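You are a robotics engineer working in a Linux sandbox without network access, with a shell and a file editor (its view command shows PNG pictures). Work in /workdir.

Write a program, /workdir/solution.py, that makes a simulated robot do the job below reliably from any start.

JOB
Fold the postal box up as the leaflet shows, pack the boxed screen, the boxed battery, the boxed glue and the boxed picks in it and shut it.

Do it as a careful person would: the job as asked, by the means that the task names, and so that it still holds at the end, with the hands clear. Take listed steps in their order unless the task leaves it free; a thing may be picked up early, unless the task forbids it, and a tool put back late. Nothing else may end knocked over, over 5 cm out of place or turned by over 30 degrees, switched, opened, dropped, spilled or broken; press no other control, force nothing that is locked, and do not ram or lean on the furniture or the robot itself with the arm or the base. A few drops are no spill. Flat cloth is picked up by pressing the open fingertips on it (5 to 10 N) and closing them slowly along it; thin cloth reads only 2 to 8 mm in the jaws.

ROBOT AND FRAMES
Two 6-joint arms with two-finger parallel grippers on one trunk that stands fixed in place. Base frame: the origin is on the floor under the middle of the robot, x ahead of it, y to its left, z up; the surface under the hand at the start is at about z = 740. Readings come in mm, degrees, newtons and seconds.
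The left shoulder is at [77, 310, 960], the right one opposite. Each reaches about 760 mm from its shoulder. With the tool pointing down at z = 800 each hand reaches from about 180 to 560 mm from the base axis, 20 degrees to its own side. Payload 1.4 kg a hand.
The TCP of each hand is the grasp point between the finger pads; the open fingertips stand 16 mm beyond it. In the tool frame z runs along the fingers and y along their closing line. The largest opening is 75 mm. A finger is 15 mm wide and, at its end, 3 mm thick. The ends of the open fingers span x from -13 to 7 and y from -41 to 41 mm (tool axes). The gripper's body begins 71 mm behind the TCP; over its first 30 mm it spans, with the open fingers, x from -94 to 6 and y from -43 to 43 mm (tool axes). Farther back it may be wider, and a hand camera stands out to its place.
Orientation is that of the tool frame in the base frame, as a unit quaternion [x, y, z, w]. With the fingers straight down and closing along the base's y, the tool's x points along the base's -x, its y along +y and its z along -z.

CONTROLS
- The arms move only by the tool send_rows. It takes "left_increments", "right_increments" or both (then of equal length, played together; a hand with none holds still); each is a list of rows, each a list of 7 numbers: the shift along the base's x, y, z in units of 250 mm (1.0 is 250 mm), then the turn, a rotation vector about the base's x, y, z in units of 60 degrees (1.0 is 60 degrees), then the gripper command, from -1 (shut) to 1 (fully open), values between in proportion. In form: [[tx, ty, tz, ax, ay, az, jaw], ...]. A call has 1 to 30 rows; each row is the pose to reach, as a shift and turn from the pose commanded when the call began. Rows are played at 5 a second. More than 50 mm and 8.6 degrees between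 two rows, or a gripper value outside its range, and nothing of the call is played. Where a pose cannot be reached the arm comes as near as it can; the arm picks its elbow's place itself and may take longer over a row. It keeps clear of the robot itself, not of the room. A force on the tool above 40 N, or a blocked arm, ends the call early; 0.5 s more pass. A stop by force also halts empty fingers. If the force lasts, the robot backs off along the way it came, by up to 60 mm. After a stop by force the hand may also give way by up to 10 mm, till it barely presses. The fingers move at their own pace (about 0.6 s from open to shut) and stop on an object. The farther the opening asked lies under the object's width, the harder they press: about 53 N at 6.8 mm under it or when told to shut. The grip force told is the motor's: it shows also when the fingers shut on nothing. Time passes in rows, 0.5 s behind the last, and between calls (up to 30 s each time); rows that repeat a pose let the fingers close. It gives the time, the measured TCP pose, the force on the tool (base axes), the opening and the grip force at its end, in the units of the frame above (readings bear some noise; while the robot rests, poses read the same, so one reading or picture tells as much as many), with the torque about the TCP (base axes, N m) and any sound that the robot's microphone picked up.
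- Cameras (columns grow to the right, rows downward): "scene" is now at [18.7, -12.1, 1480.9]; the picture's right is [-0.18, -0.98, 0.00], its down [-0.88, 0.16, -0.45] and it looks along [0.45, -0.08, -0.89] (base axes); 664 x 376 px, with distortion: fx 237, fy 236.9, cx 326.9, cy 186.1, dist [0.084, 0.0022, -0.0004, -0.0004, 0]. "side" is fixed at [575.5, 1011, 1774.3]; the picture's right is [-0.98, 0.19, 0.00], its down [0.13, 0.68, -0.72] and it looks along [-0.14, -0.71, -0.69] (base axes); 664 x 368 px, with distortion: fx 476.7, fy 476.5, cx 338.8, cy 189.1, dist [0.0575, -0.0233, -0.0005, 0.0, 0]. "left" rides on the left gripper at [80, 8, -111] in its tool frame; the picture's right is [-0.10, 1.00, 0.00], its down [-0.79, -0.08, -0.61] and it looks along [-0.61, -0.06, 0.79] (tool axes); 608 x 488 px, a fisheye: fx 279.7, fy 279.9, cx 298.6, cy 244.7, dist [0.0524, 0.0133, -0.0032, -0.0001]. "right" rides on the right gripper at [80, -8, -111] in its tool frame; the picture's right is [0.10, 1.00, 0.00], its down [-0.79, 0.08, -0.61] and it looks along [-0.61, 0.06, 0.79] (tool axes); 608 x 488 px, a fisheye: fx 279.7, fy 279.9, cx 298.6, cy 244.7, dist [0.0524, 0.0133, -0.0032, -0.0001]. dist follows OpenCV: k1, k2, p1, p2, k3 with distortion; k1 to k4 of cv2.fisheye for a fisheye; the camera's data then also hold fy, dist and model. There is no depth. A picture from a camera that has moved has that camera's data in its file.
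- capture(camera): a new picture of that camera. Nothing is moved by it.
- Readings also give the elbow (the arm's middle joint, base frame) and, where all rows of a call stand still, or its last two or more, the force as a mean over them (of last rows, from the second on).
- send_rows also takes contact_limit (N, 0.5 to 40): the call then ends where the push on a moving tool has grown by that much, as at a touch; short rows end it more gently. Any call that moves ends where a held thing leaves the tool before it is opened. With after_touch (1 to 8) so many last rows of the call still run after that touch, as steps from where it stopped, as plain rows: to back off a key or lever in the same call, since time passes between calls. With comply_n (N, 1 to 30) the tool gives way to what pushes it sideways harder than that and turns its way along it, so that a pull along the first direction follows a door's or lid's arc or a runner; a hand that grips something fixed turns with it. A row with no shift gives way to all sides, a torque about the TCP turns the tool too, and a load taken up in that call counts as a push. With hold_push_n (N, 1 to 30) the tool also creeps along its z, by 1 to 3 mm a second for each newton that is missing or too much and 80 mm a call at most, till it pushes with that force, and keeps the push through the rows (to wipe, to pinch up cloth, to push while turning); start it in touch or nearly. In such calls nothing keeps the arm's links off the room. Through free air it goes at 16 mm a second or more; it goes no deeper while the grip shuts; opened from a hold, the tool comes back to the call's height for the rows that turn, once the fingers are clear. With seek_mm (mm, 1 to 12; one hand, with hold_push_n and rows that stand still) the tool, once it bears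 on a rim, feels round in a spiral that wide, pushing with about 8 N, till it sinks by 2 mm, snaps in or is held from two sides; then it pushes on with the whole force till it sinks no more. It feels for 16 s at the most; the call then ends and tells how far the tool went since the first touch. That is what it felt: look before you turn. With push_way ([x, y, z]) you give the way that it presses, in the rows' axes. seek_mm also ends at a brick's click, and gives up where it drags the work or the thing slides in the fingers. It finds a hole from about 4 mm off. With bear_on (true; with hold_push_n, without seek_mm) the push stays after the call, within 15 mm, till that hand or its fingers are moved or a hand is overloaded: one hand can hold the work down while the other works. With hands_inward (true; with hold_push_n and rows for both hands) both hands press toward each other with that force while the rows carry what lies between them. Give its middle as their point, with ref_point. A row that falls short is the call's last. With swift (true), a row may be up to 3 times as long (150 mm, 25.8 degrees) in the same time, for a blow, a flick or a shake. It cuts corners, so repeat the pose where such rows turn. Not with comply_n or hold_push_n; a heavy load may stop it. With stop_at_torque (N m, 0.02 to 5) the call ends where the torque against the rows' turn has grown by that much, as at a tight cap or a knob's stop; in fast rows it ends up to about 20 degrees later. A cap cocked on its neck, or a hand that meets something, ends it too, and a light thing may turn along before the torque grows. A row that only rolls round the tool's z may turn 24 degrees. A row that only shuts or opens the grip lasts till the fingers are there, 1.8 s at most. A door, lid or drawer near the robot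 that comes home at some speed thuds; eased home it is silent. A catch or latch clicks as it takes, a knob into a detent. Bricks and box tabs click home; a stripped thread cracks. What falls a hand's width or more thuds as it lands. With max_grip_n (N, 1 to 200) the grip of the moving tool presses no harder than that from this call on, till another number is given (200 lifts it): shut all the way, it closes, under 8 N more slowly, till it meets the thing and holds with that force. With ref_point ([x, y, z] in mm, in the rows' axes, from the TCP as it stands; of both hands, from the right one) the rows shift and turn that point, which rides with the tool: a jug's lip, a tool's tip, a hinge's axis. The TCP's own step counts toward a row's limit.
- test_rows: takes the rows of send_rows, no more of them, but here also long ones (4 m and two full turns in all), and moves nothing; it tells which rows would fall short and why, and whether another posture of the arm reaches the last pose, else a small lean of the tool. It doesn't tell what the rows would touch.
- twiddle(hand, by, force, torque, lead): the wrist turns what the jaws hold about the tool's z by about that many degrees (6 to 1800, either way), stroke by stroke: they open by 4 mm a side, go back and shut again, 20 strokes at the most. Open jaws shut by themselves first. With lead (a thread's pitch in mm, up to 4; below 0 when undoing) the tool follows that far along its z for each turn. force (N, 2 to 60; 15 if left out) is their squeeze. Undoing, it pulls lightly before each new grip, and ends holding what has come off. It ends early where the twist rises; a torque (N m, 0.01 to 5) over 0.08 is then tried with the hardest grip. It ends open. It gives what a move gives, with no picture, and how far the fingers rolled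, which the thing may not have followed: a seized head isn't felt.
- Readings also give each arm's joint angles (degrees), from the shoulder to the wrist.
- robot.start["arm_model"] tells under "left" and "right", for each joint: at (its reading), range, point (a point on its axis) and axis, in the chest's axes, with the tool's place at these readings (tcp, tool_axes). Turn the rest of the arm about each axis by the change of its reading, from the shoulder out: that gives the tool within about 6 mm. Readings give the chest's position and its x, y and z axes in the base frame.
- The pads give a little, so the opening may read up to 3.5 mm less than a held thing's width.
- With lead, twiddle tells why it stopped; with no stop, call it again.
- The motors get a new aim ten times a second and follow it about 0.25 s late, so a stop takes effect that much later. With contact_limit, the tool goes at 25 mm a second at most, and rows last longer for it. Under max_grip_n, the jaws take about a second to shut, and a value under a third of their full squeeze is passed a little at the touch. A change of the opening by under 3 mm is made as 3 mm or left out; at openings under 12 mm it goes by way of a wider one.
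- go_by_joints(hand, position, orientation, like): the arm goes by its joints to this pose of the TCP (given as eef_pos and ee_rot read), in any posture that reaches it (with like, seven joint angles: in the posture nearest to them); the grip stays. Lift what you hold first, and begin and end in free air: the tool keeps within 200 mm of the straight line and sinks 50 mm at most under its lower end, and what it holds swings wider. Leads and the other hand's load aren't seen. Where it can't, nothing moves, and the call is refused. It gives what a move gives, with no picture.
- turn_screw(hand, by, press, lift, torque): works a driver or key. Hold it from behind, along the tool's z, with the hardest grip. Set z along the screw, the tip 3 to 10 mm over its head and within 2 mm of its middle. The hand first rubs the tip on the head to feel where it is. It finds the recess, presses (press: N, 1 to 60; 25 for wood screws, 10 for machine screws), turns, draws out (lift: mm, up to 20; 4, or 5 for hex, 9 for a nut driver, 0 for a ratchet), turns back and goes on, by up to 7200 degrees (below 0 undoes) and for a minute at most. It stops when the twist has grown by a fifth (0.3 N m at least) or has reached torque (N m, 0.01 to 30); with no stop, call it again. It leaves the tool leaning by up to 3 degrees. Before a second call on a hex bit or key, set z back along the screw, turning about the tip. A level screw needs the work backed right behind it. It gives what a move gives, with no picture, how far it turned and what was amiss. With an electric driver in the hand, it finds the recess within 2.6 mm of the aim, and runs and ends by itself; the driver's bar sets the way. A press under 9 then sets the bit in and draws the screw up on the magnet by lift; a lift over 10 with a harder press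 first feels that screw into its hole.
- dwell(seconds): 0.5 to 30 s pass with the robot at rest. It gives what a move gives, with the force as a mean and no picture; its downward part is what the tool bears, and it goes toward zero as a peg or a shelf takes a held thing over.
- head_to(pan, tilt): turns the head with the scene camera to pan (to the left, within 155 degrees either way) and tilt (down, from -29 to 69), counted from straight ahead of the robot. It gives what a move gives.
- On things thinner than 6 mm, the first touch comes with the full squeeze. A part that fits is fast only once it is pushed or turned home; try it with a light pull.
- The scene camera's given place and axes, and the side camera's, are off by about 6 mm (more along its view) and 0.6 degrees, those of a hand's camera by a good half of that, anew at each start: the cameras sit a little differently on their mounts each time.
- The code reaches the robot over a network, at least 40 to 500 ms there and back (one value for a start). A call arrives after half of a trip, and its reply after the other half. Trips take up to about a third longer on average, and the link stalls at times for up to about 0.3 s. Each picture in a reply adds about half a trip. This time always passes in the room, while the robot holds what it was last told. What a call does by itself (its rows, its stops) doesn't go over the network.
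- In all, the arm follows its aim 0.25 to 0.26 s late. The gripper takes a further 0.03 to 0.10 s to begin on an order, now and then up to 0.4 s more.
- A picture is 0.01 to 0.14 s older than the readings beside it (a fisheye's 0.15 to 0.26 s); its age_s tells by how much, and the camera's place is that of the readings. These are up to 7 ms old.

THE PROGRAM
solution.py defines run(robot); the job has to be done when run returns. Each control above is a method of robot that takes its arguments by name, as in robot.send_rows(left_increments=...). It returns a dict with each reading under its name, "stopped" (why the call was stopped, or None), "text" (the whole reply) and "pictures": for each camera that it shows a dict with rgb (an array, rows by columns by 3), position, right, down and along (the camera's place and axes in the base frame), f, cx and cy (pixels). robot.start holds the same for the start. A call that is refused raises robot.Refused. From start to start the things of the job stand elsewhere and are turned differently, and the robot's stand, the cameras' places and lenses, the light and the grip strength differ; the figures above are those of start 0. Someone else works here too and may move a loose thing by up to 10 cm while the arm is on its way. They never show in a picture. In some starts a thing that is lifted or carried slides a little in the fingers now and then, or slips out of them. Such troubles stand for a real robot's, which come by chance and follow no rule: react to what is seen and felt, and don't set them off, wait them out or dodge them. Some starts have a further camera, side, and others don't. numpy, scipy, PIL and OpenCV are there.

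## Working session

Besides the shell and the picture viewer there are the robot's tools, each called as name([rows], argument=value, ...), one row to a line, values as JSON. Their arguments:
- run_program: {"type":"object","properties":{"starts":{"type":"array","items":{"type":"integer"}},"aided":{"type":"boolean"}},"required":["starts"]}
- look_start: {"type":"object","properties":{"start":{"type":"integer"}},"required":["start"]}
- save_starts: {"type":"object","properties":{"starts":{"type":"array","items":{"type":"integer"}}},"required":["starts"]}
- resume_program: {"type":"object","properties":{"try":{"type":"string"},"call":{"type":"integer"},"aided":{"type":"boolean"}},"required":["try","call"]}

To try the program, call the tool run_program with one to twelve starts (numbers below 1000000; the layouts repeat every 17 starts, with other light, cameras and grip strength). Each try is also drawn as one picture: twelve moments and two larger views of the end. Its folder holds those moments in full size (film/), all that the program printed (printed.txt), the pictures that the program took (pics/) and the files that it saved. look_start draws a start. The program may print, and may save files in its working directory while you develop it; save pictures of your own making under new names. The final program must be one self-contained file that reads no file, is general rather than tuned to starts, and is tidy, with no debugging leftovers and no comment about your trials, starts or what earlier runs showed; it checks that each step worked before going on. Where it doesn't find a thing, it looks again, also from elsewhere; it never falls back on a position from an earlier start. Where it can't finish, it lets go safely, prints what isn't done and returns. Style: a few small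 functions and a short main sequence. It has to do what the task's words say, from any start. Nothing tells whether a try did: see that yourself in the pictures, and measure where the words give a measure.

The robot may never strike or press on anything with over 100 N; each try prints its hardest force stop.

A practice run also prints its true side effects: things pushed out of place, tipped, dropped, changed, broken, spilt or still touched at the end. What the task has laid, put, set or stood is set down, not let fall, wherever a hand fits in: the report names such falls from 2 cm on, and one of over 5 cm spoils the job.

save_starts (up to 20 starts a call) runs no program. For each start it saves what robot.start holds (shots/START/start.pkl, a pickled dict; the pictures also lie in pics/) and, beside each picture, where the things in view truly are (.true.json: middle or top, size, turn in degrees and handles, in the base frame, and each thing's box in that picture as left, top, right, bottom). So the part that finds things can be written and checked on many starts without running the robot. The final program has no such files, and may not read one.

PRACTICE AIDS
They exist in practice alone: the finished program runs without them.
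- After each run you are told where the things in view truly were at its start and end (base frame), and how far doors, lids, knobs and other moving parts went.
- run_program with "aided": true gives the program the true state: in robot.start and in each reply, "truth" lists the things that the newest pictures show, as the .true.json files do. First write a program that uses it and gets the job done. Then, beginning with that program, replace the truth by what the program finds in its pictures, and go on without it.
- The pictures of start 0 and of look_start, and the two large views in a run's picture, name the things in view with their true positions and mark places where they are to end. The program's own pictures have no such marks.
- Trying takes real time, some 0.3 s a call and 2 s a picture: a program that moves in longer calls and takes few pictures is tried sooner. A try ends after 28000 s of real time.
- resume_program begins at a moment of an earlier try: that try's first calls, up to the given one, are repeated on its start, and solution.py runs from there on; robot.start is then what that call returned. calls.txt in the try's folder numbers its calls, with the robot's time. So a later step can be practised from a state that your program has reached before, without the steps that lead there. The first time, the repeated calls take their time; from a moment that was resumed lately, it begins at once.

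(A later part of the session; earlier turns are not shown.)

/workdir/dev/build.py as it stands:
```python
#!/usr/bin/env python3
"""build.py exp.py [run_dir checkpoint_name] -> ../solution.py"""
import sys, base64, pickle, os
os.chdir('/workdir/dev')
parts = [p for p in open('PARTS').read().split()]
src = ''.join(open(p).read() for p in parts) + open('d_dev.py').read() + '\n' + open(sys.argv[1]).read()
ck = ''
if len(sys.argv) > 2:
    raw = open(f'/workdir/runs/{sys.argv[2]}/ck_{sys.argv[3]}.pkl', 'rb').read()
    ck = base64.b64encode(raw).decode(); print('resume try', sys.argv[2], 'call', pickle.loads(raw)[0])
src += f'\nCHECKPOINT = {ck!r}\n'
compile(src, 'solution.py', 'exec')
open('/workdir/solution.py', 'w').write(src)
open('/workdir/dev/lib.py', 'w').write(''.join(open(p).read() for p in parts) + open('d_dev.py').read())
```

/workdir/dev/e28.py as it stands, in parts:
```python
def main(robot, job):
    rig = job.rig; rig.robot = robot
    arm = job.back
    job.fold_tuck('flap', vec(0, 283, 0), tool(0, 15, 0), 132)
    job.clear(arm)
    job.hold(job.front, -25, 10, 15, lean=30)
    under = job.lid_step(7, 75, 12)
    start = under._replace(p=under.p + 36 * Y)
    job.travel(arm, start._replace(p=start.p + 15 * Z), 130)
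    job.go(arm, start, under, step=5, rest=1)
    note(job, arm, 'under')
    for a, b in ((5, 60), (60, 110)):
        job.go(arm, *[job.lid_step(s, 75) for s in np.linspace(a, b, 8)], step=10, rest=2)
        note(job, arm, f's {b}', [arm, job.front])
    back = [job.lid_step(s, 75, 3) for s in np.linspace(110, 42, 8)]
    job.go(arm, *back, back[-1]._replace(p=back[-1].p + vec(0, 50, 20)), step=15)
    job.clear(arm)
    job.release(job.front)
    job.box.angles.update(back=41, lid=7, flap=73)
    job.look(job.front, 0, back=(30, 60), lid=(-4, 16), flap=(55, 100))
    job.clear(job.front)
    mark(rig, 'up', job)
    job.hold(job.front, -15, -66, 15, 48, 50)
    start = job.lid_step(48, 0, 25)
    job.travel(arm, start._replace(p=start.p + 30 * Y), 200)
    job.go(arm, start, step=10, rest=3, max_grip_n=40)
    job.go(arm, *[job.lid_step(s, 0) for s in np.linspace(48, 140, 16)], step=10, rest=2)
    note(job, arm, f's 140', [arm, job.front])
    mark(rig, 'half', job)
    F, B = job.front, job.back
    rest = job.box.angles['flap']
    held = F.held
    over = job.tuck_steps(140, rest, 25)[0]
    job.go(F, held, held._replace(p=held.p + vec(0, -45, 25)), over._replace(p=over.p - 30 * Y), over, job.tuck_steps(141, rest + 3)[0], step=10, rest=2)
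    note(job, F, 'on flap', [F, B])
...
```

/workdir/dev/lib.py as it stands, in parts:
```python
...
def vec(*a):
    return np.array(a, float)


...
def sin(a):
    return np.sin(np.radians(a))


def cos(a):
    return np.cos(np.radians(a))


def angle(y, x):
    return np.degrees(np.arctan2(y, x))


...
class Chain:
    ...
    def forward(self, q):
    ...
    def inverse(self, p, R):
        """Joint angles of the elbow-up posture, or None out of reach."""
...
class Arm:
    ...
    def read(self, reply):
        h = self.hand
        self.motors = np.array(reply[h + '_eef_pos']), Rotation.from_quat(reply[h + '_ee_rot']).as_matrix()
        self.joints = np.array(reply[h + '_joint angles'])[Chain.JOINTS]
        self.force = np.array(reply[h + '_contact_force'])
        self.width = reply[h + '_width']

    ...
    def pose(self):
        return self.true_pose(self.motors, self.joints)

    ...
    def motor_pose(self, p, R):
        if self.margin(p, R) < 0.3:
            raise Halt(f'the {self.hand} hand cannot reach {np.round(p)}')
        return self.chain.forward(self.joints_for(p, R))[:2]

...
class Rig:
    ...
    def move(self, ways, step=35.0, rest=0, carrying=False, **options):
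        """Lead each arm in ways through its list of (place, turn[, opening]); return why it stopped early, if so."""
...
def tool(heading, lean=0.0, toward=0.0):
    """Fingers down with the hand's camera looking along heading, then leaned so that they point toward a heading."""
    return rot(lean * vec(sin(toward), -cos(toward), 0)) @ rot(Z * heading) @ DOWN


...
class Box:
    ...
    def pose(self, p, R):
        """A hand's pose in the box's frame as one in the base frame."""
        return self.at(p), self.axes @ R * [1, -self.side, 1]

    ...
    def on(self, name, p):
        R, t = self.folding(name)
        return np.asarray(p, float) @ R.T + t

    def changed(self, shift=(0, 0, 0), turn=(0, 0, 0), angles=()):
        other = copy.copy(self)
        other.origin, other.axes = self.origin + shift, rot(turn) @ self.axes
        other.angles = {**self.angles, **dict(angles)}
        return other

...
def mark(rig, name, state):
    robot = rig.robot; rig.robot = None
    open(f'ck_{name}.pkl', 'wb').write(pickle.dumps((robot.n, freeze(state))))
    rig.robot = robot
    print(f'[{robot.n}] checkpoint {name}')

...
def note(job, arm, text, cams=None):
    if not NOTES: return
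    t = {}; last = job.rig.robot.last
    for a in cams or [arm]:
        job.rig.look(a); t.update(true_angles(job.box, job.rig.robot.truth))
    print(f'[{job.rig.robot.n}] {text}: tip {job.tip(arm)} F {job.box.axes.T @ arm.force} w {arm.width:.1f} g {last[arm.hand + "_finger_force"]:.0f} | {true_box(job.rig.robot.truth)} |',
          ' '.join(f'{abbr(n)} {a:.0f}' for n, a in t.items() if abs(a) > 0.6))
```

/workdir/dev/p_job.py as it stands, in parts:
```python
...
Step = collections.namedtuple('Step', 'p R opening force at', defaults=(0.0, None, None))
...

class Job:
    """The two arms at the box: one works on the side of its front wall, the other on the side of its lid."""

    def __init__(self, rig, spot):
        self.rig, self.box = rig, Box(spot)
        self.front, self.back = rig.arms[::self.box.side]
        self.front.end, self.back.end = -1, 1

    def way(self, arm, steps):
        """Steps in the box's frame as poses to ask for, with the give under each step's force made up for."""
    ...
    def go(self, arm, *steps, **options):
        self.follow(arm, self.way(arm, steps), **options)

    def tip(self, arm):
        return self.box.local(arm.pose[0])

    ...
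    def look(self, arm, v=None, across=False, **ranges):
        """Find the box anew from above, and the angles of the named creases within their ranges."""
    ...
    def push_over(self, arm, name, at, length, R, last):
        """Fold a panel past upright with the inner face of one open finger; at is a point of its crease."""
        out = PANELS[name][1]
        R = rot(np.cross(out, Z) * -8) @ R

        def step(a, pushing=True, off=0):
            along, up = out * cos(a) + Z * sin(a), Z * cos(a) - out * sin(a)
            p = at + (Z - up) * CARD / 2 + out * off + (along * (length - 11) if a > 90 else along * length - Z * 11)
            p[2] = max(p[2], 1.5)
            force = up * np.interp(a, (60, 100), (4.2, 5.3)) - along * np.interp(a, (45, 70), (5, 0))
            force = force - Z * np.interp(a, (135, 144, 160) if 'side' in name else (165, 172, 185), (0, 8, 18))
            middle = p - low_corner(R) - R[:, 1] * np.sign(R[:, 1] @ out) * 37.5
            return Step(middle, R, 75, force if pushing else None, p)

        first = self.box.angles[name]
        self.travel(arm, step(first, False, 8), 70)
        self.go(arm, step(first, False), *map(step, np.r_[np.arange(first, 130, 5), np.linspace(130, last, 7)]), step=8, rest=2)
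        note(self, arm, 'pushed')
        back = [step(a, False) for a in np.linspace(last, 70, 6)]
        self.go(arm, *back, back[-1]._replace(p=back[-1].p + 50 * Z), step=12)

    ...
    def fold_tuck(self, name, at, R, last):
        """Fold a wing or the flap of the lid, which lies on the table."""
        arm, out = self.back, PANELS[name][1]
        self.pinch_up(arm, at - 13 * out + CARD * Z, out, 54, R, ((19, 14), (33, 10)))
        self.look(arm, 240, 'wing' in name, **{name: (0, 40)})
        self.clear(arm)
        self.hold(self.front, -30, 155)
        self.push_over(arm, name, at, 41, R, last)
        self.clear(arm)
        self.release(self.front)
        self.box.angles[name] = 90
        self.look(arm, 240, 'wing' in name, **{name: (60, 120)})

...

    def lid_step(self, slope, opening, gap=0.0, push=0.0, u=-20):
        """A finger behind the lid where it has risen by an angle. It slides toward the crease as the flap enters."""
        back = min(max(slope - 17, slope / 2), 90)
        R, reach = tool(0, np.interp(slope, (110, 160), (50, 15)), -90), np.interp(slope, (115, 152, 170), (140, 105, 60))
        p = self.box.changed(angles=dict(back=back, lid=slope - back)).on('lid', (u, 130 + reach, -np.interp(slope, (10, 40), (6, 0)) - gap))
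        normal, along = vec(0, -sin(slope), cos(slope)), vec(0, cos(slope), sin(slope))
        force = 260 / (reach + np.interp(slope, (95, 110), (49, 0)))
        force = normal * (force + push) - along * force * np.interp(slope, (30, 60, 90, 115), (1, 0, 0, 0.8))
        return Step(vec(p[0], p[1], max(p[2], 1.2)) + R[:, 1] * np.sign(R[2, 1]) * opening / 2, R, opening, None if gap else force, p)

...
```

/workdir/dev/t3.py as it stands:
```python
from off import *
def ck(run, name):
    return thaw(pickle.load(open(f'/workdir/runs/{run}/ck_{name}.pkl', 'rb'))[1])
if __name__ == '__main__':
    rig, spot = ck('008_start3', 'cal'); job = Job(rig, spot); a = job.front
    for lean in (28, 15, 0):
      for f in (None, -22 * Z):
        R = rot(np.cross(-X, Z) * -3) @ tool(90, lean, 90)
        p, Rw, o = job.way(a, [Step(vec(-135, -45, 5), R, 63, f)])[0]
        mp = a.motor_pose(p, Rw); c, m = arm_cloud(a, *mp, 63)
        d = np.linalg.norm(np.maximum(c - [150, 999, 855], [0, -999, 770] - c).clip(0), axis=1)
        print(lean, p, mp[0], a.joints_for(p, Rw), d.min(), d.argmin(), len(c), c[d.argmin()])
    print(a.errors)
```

```bash
cd /workdir/dev; W=300 ./lg | sed -E 's/ (N|F)(FE|BE|S) [0-9]+//g; s/ (top|inner|front) [0-9]+//g'
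```

```text
046_start3
[314] landed: tip [ -0.4 301.7  -0.4] F [-0.9 -4.  29. ] w 58.6 g 0 | 387,12,752 -179 t6 | flap 10 lid 2 NW 88 FW 90 back 4
[316] closed: tip [ -0.3 300.3  -0.5] F [-1.3  1.2 28.5] w 44.2 g 11 | 387,11,752 -179 t6 | flap 10 lid 2 FW 90 NW 88 back 4
[318] roll 19 w 44.2: tip [ -0.4 297.5   6.6] F [-0.9 -0.8 28.5] w 42.6 g 10 | 387,11,752 -179 t6 | flap 34 lid 2 FW 90 NW 88 back 4
[321] landed: tip [  0.1 303.    0.5] F [-1.5  1.7 28.5] w 50.2 g 0 | 387,11,752 -179 t6 | flap 13 lid 2 FW 90 NW 88 back 4
[323] closed: tip [ -0.2 300.2  -0.1] F [-1.6  0.9 28.6] w 43.2 g 11 | 387,11,752 -179 t6 | flap 13 lid 2 FW 90 NW 88 back 4
[325] roll 33 w 43.2: tip [  2.  296.7  12.3] F [ 0.8 -1.2 26.2] w 36.0 g 5 | 387,11,751 -179 t6 | flap 51 lid 2 FW 90 NW 88 back 4
[329] look [381.9  16.6 740.6] 2.1 q0.89 | 387,12,741 -179 t0 |/89/95/84 back 6/4 lid 0/2 flap 19/19/88 NW 86/88/84 FW 90/90
[336] pushed: tip [  4.6 225.9  31.4] F [0.7 2.9 1.8] w 74.7 g 1 | 387,11,752 -179 t6 | flap 131 lid 2 back 4 NW 88 FW 90
[342] look [382.   16.9 740.2] 1.9 q0.89 | 387,12,741 -179 t0 |/89/95/84 back 6/5 lid 0/2 flap 72/73/88 NW 86/88/84 FW 90/90
[348] under: tip [-19.4 252.8  31.2] F [ 1.1  6.8 10.2] w 74.9 g 0 | 387,12,741 -179 t0 | flap 73 lid 2 NW 88 back 5
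[351] s 60: tip [-20.9 163.9 183.4] F [ 0.3  0.2 -0.5] w 75.0 g 0 | 387,12,741 -179 t0 | flap 73 lid 10 back 48 NW 88
[354] s 110: tip [-21.1  12.8 208.5] F [-1.6  0.5  0.4] w 75.0 g 0 | 387,12,741 -179 t0 | flap 73 back 90 lid 19 NW 88
[360] look [381.3  14.8 739.7] 2.1 q0.95 | 387,11,741 -179 t0 |/89/95/84 back 39 lid 8/6 flap 72/73/90 NW 87/88/90/86 FW 90/90
[361] checkpoint up
[369] s 140: tip [-19.4  -4.7 123.2] F [-1.4  1.   1.7] w 0.0 g 0 | 387,11,741 -179 t0 | lid 49 flap 73 NW 88 FW 90 back 90
[369] checkpoint half
[372] on flap: tip [-16.9 -57.9 132.6] F [-0.9 -1.1  0.6] w 0.0 g 42 | 387,11,741 -179 t0 | flap 77 lid 49 NW 88 FW 90 back 90
[375] on edge: tip [-14.2  80.8  50.5] F [-0.8  3.   6.5] w 0.0 g 0 | 387,11,741 -179 t0 | flap 78 back 90 lid 49 NW 88
[378] 144 81 want [-15.  -60.5 124.2] [ 0.   4.8 -3.5] B [-14.8  78.5  49.9] [ 0.4  6.6 12.9]: tip [-16.6 -57.4 123.9] F [ 0.8 -1.2  2.5] w 0.0 g 42 | 387,13,741 -179 t0 | flap 91 back 91 lid 51 NW 88
[381] 148 92 want [-15.  -61.8 111.2] [ 0.   8.6 -4.7] B [-10.4  69.8  44.9] [-0.5  0.7  0.1]: tip [-16.8 -55.5 112.3] F [0.2 0.3 0.6] w 0.0 g 42 | 382,65,741 -174 t0 | back 53 lid 28 NW 88
[384] 152 105 want [-15.  -60.7  99. ] [ 0.   9.1 -4.1] B [-9.9 68.6 44.4] [-0.8  0.7 -1. ]: tip [-16.6 -53.2 102.2] F [-0.1  0.2 -0.1] w 0.0 g 43 | 382,66,742 -174 t0 | back 53 lid 28 NW 88
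[387] 158 112 want [-15.  -62.1  83.5] [ 0.   9.8 -3.1] B [-7.9 66.9 43.8] [-1.6  0.9  0.2]: tip [-15.6 -51.9  89.2] F [-0.6  0.1 -0.1] w 0.0 g 42 | 382,67,742 -174 t0 | back 53 lid 28 NW 88
[390] 164 110 want [-15.  -65.6  68.3] [ 0.  10.  -2.1] B [-7.8 65.8 44.1] [-0.6  1.2 -0.6]: tip [-15.8 -54.   77.6] F [-0.6  0.6 -0.1] w 0.0 g 42 | 382,68,742 -174 t0 | back 53 lid 28 NW 88
[393] 168 106 want [-15.  -68.2  58. ] [ 0.   9.9 -1.5] B [-7.8 65.3 43.6] [-1.5 -0.3  0.3]: tip [-14.8 -56.9  67.7] F [0.1 0.5 0.1] w 0.0 g 42 | 382,68,742 -174 t0 | back 53 lid 28 NW 88
[396] 171 102 want [-15.  -70.1  50.1] [ 0.   9.9 -1. ] B [-7.5 65.3 43.4] [1.1 0.9 0.9]: tip [-15.5 -57.6  61.1] F [-0.6 -0.3  1.5] w 0.0 g 42 | 382,68,741 -174 t0 | back 53 lid 28 NW 88
[396] checkpoint tucked
[399] free: tip [ -15.1 -115.7   73.7] F [ 0.3  0.  -0.6] w 0.0 g 42 | 382,68,741 -174 t0 | lid 27 NW 88 back 48 flap 74
   [401] TIGHT hands 126 platform 147 joints 4
   [402] TIGHT hands 127 platform 124 joints 5
[404] pressed: tip [-14.  -49.5  46.6] F [-2.6  2.9  5.4] w 0.0 g 0 | 387,155,741 180 t0 | back 77 lid 41 NW 88 FW 90 flap 73
  File "solution.py", line 1172, in main
    job.go(B, top, top._replace(p=top.p + 70 * Z), step=5, rest=3)
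  File "solution.py", line 722, in go
    self.follow(arm, self.way(arm, steps), **options)
  File "solution.py", line 717, in follow
    stopped = self.rig.move({arm: way}, **options)
  File "solution.py", line 245, in move
    stopped = self.play({arm: t[k:k + size] for arm, t in tracks.items()}, options)
  File "solution.py", line 1087, in play
    c, m = arm_cloud(a, *(a.motor_pose(*tracks[a][k][:2]) if a in tracks else a.aim), a.opening); cl.append(c)
                          ~~~~~~~~~~~~^^^^^^^^^^^^^^^^^^^
  File "solution.py", line 184, in motor_pose
    raise Halt(f'the {self.hand} hand cannot reach {np.round(p)}')
<run_path>.Halt: the right hand cannot reach [364.  69. 852.]
```

```bash
cd /workdir/dev; python3 vw.py . 3 0.8 - 371-380
```

```text
7 (1170, 1458, 3)
```

View /tmp/a.png

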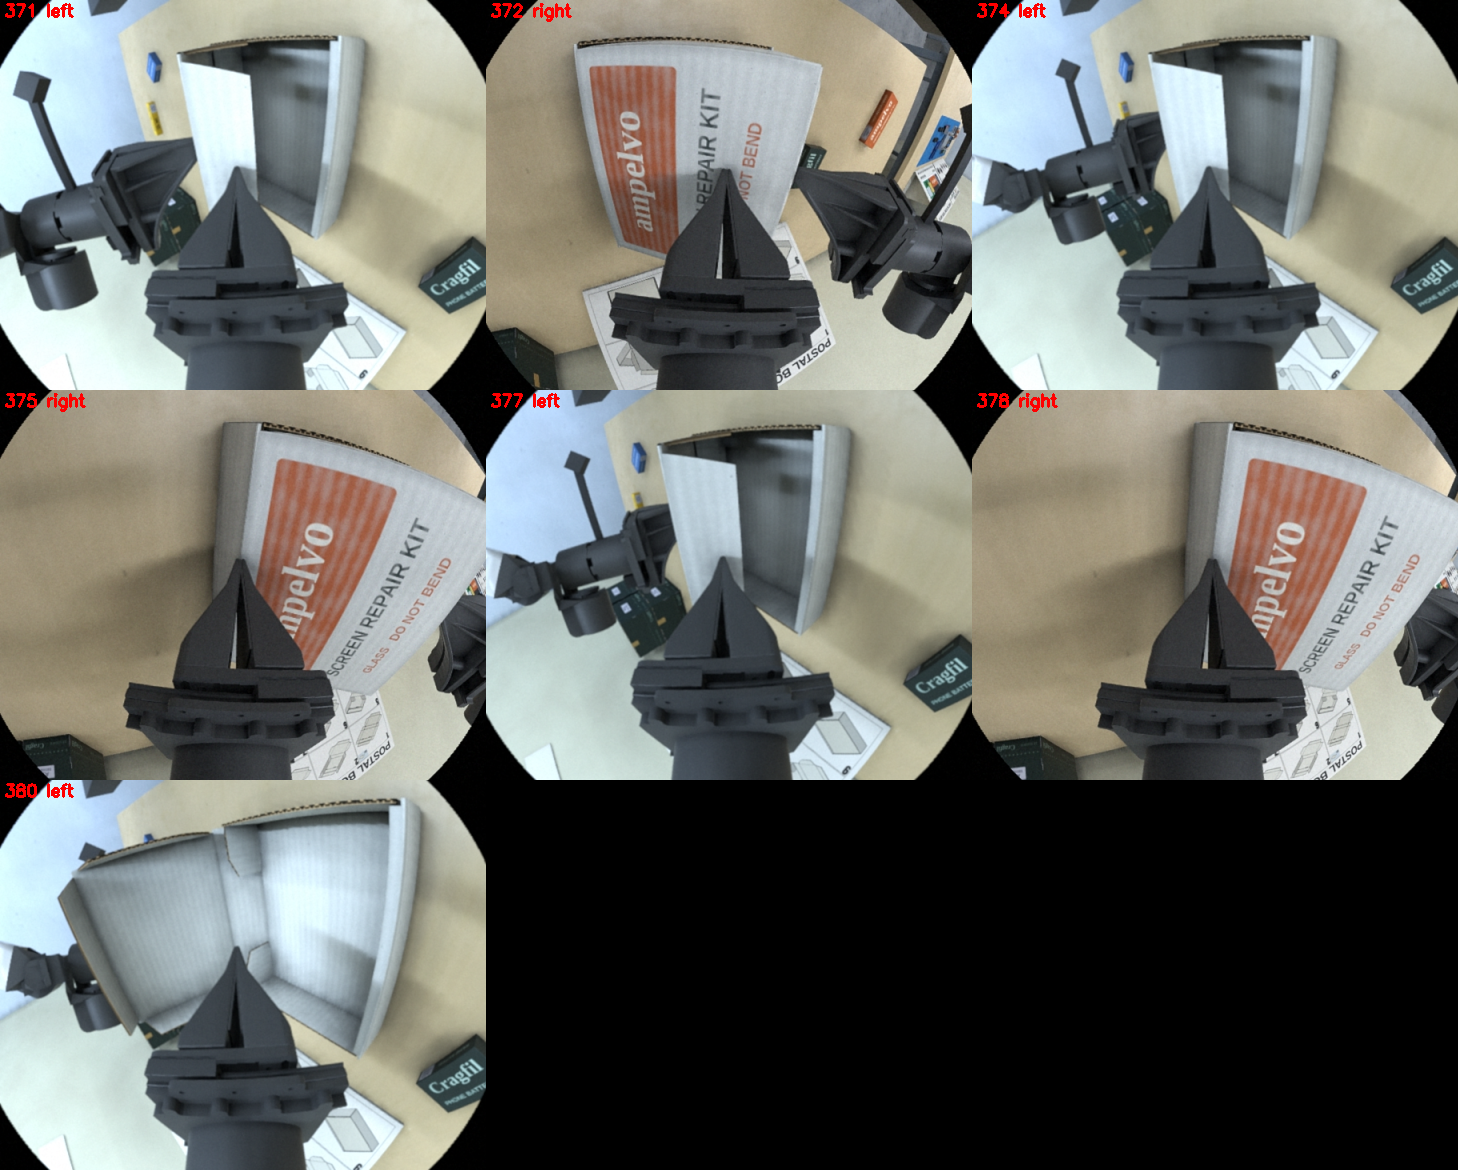

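```bash
cd /workdir/dev; cat > t4.py <<'E'
from t3 import *
job = ck('046_start3','half'); rig = job.rig
def K(arm,p,R):
    q = arm.chain.inverse(*arm.motor_pose(p,R)); points, axes = arm.chain.forward(q)[2:]
    give = 1/arm.STIFFNESS + np.radians(np.r_[0, arm.errors[6:10], 0])
    J = np.cross(axes, (p-points)/1000).T
    C = J@np.diag(give)@J.T*1000
    return q, job.box.axes.T@C@job.box.axes
np.set_printoptions(precision=2)
for arm, p, R in [(job.front, vec(-15,-65,z), tool(0,l,90)) for l in (50,65,75) for z in (60,120)]+[(job.back, vec(-15,25,70), tool(0,l,-90)) for l in (0,20,35)]:
    P, Q = job.box.pose(p,R)
    try: q,C = K(arm,P,Q)
    except Halt as e: print(e); continue
    print(arm.hand, P, q, 'C', C[0], C[1], C[2])
E
python3 t4.py
```

```text
left [363.94  79.2  800.  ] [ 14.89  32.04 121.73   4.22  43.22  24.57] C [4.09 0.04 0.11] [0.04 1.5  1.29] [0.11 1.29 2.  ]
left [363.94  79.2  860.  ] [ 14.84  22.7  118.35  16.99  43.2   24.5 ] C [ 3.91 -0.02  0.05] [-0.02  1.48  1.27] [0.05 1.27 2.09]
left [363.94  79.2  800.  ] [ 10.73  38.46 125.6  -11.56  28.16  26.86] C [ 3.18 -0.19 -0.19] [-0.19  0.8   0.83] [-0.19  0.83  2.3 ]
left [363.94  79.2  860.  ] [ 10.69  27.16 124.47   0.92  28.14  26.78] C [ 3.02 -0.23 -0.23] [-0.23  0.8   0.82] [-0.23  0.82  2.38]
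left [363.94  79.2  800.  ] [  8.92  44.76 127.99 -29.55  18.66  34.83] C [ 2.76 -0.19 -0.43] [-0.19  0.53  0.38] [-0.43  0.38  2.18]
left [363.94  79.2  860.  ] [  8.89  31.98 128.85 -17.57  18.64  34.74] C [ 2.63 -0.22 -0.46] [-0.22  0.53  0.37] [-0.46  0.37  2.25]
right [367.21 -10.74 810.  ] [38.67 48.82 70.43 62.25 89.63 35.81] C [ 4.87 -0.98 -0.48] [-0.98  4.38 -0.25] [-0.48 -0.25  1.04]
right [367.21 -10.74 810.  ] [31.99 39.39 90.38 41.26 72.49 30.86] C [ 4.93 -0.79 -0.06] [-0.79  3.46 -1.25] [-0.06 -1.25  1.4 ]
right [367.21 -10.74 810.  ] [ 26.88  36.89 101.2   26.67  58.43  28.96] C [ 4.54 -0.43  0.06] [-0.43  2.46 -1.53] [ 0.06 -1.53  1.96]
```

```bash
cd /workdir/dev; python3 - <<'E'
s = open('p_job.py').read()
s = s[:s.index("    def lid_step")] + '''    def lid_step(self, slope, opening=0, gap=0.0, force=None, u=-20):
        """A finger behind the lid where it has risen by an angle. Past upright it slides toward the crease."""
        back = min(max(slope - 17, slope / 2), 90)
        R, reach = tool(0, np.interp(slope, (110, 150), (50, 22)), -90), np.interp(slope, (112, 144), (140, 65))
        p = self.box.changed(angles=dict(back=back, lid=slope - back)).on('lid', (u, 130 + reach, -np.interp(slope, (10, 40), (6, 0)) - gap))
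        if force is None:
            drag = np.interp(slope, (30, 60, 90, 115, 142, 148), (1, 0, 0, 0.8, 0.8, 0.45))
            force = (way_at(slope + 90) - drag * way_at(slope)) * 260 / (reach + np.interp(slope, (95, 110), (49, 0)))
        return Step(vec(p[0], p[1], max(p[2], 1.2)) + R[:, 1] * np.sign(R[2, 1]) * opening / 2, R, opening, None if gap else force, p)

    def tuck_steps(self, slope, flap, gap=0.0, u=-20):
        """One hand's fingertips on the flap, bending it in, and the other's on the lid, against them."""
        push = np.clip((flap - self.box.angles['flap']) / 5.5, 0, 9)
        lift = push * np.interp(flap, (55, 90), (0.75, 0.4))
        force = push * way_at(slope + flap + 90) - lift * way_at(slope + flap)
        press = max(3, (250 - push * (26 + 153 * cos(flap)) + lift * 153 * sin(flap)) / 65)
        drag = np.clip((press * sin(slope) - force[1]) / -cos(slope), -0.6 * press, 0.6 * press)
        p = self.box.changed(angles=dict(back=90, lid=slope - 90, flap=flap)).on('flap', (u, 309, -gap))
        return (Step(p, tool(0, 68, 90), 0, None if gap else force),
                self.lid_step(slope, force=press * way_at(slope + 90) - drag * way_at(slope)))
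'''
s = s.replace('''class Job:''', '''def way_at(slope):
    """The way along a panel that has risen from the lid's flat place by an angle."""
    return vec(0, cos(slope), sin(slope))


class Job:''')
open('p_job.py','w').write(s)
s = open('e28.py').read()
s = s.replace("tool(0, 15, 0), 132)", "tool(0, 15, 0), 98)").replace("flap=73", "flap=53").replace("flap=(55, 100)", "flap=(35, 80)")
s = s[:s.index("    job.go(arm, *[job.lid_step(s, 0) for s in np.linspace(48, 140")] + '''    job.go(arm, *[job.lid_step(s, 0) for s in np.linspace(48, 148, 26)], step=10, rest=2)
    note(job, arm, f's 148', [arm, job.front])
    mark(rig, 'half', job)
    tuck(robot, job)
'''
s += '''
def tuck(robot, job):
    rig, F, B = job.rig, job.front, job.back
    rest = job.box.angles['flap']
    held = F.held
    over = job.tuck_steps(148, rest, 15)[0]
    job.go(F, held, held._replace(p=held.p + vec(0, -15, 12)), held._replace(p=vec(-20, -125, 70)), over._replace(p=vec(-20, -125, over.p[2])), over, job.tuck_steps(148, rest)[0], step=10, rest=2)
    note(job, F, 'on flap', [F])
    for slope, flap in ((150, 65), (153, 80), (156, 95), (160, 106), (165, 106), (169, 101)):
        f, b = job.tuck_steps(slope, flap)
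        rig.move({F: job.way(F, [f]), B: job.way(B, [b])}, step=6, rest=1)
        note(job, F, f'{slope} {flap:.0f} want {f.p} {f.force} B {b.p} {b.force} is {job.tip(B)} {job.box.axes.T @ B.force}', [F])
    mark(rig, 'tucked', job)
    f, b = Step(f.p + vec(0, -25, 5), f.R), job.lid_step(170, force=-4 * Z)
    rig.move({F: job.way(F, [f]), B: job.way(B, [b])}, step=6, rest=2)
    note(job, F, 'free', [F, B])
    job.go(B, *[job.lid_step(s, force=-f * Z) for s, f in ((175, 6), (180, 8), (181, 12))], step=4, rest=4)
    note(job, B, 'pressed', [F, B])
    top = job.lid_step(180, gap=1)
    job.go(B, top, top._replace(p=top.p + 70 * Z), step=5, rest=3)
    note(job, B, 'off', [F, B])
    robot.dwell(seconds=30)
    note(job, B, 'later', [F, B])
'''
open('e29.py','w').write(s)
s = open('p_job.py').read()
s = s.replace("*map(step, np.r_[np.arange(first, 130, 5), np.linspace(130, last, 7)])", "*map(step, np.r_[np.arange(first, last, 4), last])")
s = s.replace("np.linspace(last, 70, 6)]", "np.linspace(last, last / 2 - 10, 6)]")
s = s.replace("self.box.angles[name] = 90\n        self.look(arm, 240, 'wing' in name, **{name: (60, 120)})", "self.box.angles[name] = 0.55 * last\n        self.look(arm, 240, 'wing' in name, **{name: (0.55 * last - 26, 0.55 * last + 26)})")
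open('p_job.py','w').write(s)
E
python3 build.py e29.py 042_start3 wings
```

```text
resume try 042_start3 call 311
```

resume_program(try="042_start3", call=311, aided=true)

```text
start 3: the program ran to its end; ended at 1098 s after 83 calls; force stops 0; side effects: kit box flap is still touched; picture: runs/047_start3/film.png
truly, at the start (base frame, mm): postal box middle [392.0, 3.0, 741.0], turned -178.0 degrees; boxed screen middle [368.0, 476.0, 749.0], turned -108.0 degrees; postal box inside top [392.0, 1.0, 743.0], turned -178.0 degrees; boxed battery middle [463.0, 255.0, 749.0], turned -101.0 degrees; boxed glue middle [468.0, -470.0, 750.0], turned 94.0 degrees; boxed picks middle [319.0, -384.0, 748.0], turned 47.0 degrees; postal box right back ear middle [270.0, -106.0, 741.0], turned to 0.0 degrees (shut 90.0, open 0.0); postal box right lid wing middle [283.0, -210.0, 741.0], turned to 0.0 degrees (shut 90.0, open 0.0); postal box back wall middle [395.0, -103.0, 741.0], turned to -0.0 degrees (shut 90.0, open 0.0); postal box lid middle [399.0, -203.0, 741.0], turned to 0.0 degrees (shut 90.0, open 0.0); postal box right side middle [266.0, -1.0, 741.0], turned to 0.0 degrees (shut 90.0, open 0.0); postal box lid flap middle [402.0, -299.0, 741.0], turned to 0.0 degrees (shut 90.0, open 0.0); postal box left lid wing middle [514.0, -202.0, 741.0], turned to 0.0 degrees (shut 90.0, open 0.0); postal box left back ear middle [521.0, -98.0, 741.0], turned to 0.0 degrees (shut 90.0, open 0.0); postal box right front ear middle [262.0, 106.0, 741.0], turned to -0.0 degrees (shut 90.0, open 0.0); postal box left side middle [517.0, 7.0, 741.0], turned to 0.0 degrees (shut 90.0, open 0.0)
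truly, at the end (base frame, mm): postal box middle [387.0, 4.0, 742.0], turned -179.0 degrees; boxed screen middle [368.0, 476.0, 749.0], turned -108.0 degrees; postal box inside top [387.0, 2.0, 743.0], turned -179.0 degrees; boxed battery middle [463.0, 255.0, 749.0], turned -101.0 degrees; boxed glue middle [468.0, -470.0, 750.0], turned 94.0 degrees; boxed picks middle [319.0, -384.0, 748.0], turned 47.0 degrees; postal box lid flap middle [386.0, 89.0, 805.0], turned to 34.4 degrees (shut 90.0, open 0.0); postal box wall top middle [386.0, 83.0, 789.0], turned to 94.5 degrees (shut 90.0, open 0.0); postal box front wall middle [386.0, 86.0, 766.0], turned to 89.4 degrees (shut 90.0, open 0.0); postal box right front ear middle [314.0, 81.0, 766.0], turned to 89.6 degrees (shut 90.0, open 0.0); postal box lid middle [387.0, -4.0, 802.0], turned to 83.7 degrees (shut 90.0, open 0.0); postal box right lid wing middle [290.0, 0.0, 784.0], turned to 87.8 degrees (shut 90.0, open 0.0); postal box back wall middle [389.0, -79.0, 766.0], turned to 87.1 degrees (shut 90.0, open 0.0); postal box right side middle [286.0, 2.0, 766.0], turned to 89.8 degrees (shut 90.0, open 0.0); postal box right back ear middle [314.0, -76.0, 766.0], turned to 89.4 degrees (shut 90.0, open 0.0); postal box left lid wing middle [484.0, 3.0, 784.0], turned to 90.0 degrees (shut 90.0, open 0.0)
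truly, parts that move: postal box right back ear turns from 90 (shut) to 0 (open) degrees: 0 at the start, 0 to 90 on the way, 89.4 at the end; postal box right lid wing turns from 90 (shut) to 0 (open) degrees: 0 at the start, 0 to 87.8 on the way, 87.8 at the end; postal box back wall turns from 90 (shut) to 0 (open) degrees: -0 at the start, -0 to 90.5 on the way, 87.1 at the end; postal box lid turns from 90 (shut) to 0 (open) degrees: 0 at the start, 0 to 88.1 on the way, 83.7 at the end; postal box right side turns from 90 (shut) to 0 (open) degrees: 0 at the start, 0 to 89.8 on the way, 89.8 at the end; postal box lid flap turns from 90 (shut) to 0 (open) degrees: 0 at the start, 0 to 98.1 on the way, 34.4 at the end; postal box left lid wing turns from 90 (shut) to 0 (open) degrees: 0 at the start, 0 to 90 on the way, 90 at the end; postal box left back ear turns from 90 (shut) to 0 (open) degrees: 0 at the start, 0 to 85.8 on the way, 85.8 at the end
```

```bash
cd /workdir/dev; W=340 ./lg | sed -E 's/ (N|F)(FE|BE|S|W) [0-9\/]+//g; s/ (top|inner|front) [0-9\/]+//g' | tail -n +8
```

```text
[329] look [382.9  18.5 741.6] 2.1 q0.89 | 387,13,741 -179 t0 | back 6/4 lid 0/2 flap 18/18
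[335] pushed: tip [  5.3 240.7  37.7] F [-2.1  4.4 -1. ] w 75.0 g 0 | 388,13,751 -179 t6 | flap 98 back 4 lid 2
[341] look [382.2  17.4 740.7] 1.9 q0.90 | 387,13,741 -179 t0 | back 6/4 lid 0/2 flap 53/52
[347] under: tip [-19.1 253.7  30.9] F [1.7 7.9 9.8] w 74.9 g 0 | 387,13,741 -179 t0 | flap 52 lid 2 back 4
[350] s 60: tip [-20.4 163.6 184.2] F [-0.7  1.4 -1.1] w 75.0 g 0 | 387,13,741 -179 t0 | flap 52 lid 10 back 48
[353] s 110: tip [-21.2  13.4 208.5] F [-1.4  1.1  0.2] w 75.0 g 0 | 387,13,741 -179 t0 | flap 52 back 90 lid 18
[359] look [381.3  16.5 739.1] 2.0 q1.02 | 387,13,741 -179 t0 | back 39 lid 8/6 flap 52/52
[360] checkpoint up
[368] s 148: tip [-19.5  28.2  83. ] F [-0.3  0.7  1.9] w 0.0 g 0 | 387,13,741 -179 t0 | lid 58 flap 52 back 90
[368] checkpoint half
[370] on flap: tip [-21.1 -74.3 125.6] F [1.1 0.6 0.5] w 0.0 g 42 | 387,13,741 -179 t0 | lid 58 flap 52 back 90
[372] 150 65 want [-20.  -73.4 113. ] [ 0.   2.7 -1.1] B [-20.   25.8  84. ] [ 0.  -2.7 -2.9] is [-17.9  21.7  84.5] [ 0.7 -0.2  0.3]: tip [-21.8 -72.6 114.4] F [0.1 0.2 1.2] w 0.0 g 42 | 387,12,741 -179 t0 | lid 61 flap 56 back 90
[374] 153 80 want [-20.  -71.9  99.8] [ 0.   5.6 -1. ] B [-20.   24.1  81. ] [ 0.  -5.6 -3.5] is [-17.2  13.9  82.2] [1.4 0.9 1.3]: tip [-21.7 -68.9 102.8] F [-0.7 -0.7  1.5] w 0.0 g 42 | 388,9,741 -179 t0 | lid 66 flap 57 back 90
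[376] 156 95 want [-20.  -68.4  88.3] [0.  8.5 0.4] B [-20.   22.5  78. ] [ 0.  -8.5 -6.8] is [-15.5   7.4  79.6] [-1.6  1.1  1.4]: tip [-22.1 -63.9  95.4] F [-0.4 -0.9  1.1] w 0.0 g 42 | 388,5,741 -179 t0 | lid 70 flap 57 back 90
[378] 160 106 want [-20.  -65.8  76.7] [0.  9.2 3. ] B [-20.   20.7  73.8] [  0.   -9.2 -11.8] is [-15.3   6.1  71.8] [ 0.  -0.1  2. ]: tip [-23.5 -58.3  90. ] F [-0.2 -0.7  1.1] w 0.0 g 42 | 388,5,741 -179 t0 | lid 76 flap 53 back 90
[380] 165 106 want [-20.  -67.5  63.8] [0.  8.9 3.8] B [-20.   18.9  68.5] [  0.   -8.9 -12.3] is [-15.    4.6  65.6] [-2.1  1.6  1.5]: tip [-23.9 -59.2  79. ] F [-0.8  0.6  0.1] w 0.0 g 43 | 388,5,741 -179 t0 | lid 80 flap 53 back 90
[382] 169 101 want [-20.  -70.4  53.4] [0.  9.  3.6] B [-20.   17.8  64.1] [  0.   -9.  -11.1] is [-14.5   3.8  62.3] [-1.3  1.   1.4]: tip [-23.5 -61.7  69.2] F [-0.9  0.8  0.9] w 0.0 g 42 | 388,5,741 -179 t0 | lid 83 flap 53 back 90
[382] checkpoint tucked
[385] free: tip [-21.  -94.8  58.4] F [ 0.7 -0.4  0.4] w 0.0 g 42 | 387,4,741 -179 t0 | lid 86 flap 47 back 89
[388] pressed: tip [-18.9  15.   50.9] F [ 1.2  0.  17.5] w 0.0 g 0 | 387,4,741 -179 t0 | lid 88 flap 11 back 90
[391] off: tip [-20.9  15.3 121.5] F [-0.8  1.2  0.2] w 0.0 g 0 | 387,4,742 -179 t0 | flap 34 lid 84 back 87
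[394] later: tip [-20.9  15.3 121.5] F [-0.8  1.2  0.2] w 0.0 g 0 | 387,4,742 -179 t0 | flap 34 lid 84 back 87
```

```bash
cd /workdir; ls; ls dev; wc -l dev/p_*.py
```

```text
dev
pics
runs
shots
solution.py
start0
PARTS
base0.py
build.py
cam0.py
d_dev.py
devbot.py
e1.py
e10.py
e11.py
e12.py
e13.py
e14.py
e15.py
e16.py
e17.py
e18.py
e19.py
e2.py
e20.py
e21.py
e22.py
e23.py
e24.py
e25.py
e26.py
e27.py
e28.py
e29.py
e3.py
e4.py
e5.py
e6.py
e7.py
e8.py
e9.py
errm.py
errm2.py
errm3.py
fit0.py
kin0.py
kp0.py
lg
lib.py
mont.py
off.py
p_arm.py
p_blank.py
p_box.py
p_job.py
p_kin.py
p_see.py
reach0.py
t1.py
t2.py
t3.py
t4.py
tips0.py
vw.py
  235 dev/p_arm.py
  181 dev/p_blank.py
  133 dev/p_box.py
  293 dev/p_job.py
   99 dev/p_kin.py
   36 dev/p_see.py
  977 total
```

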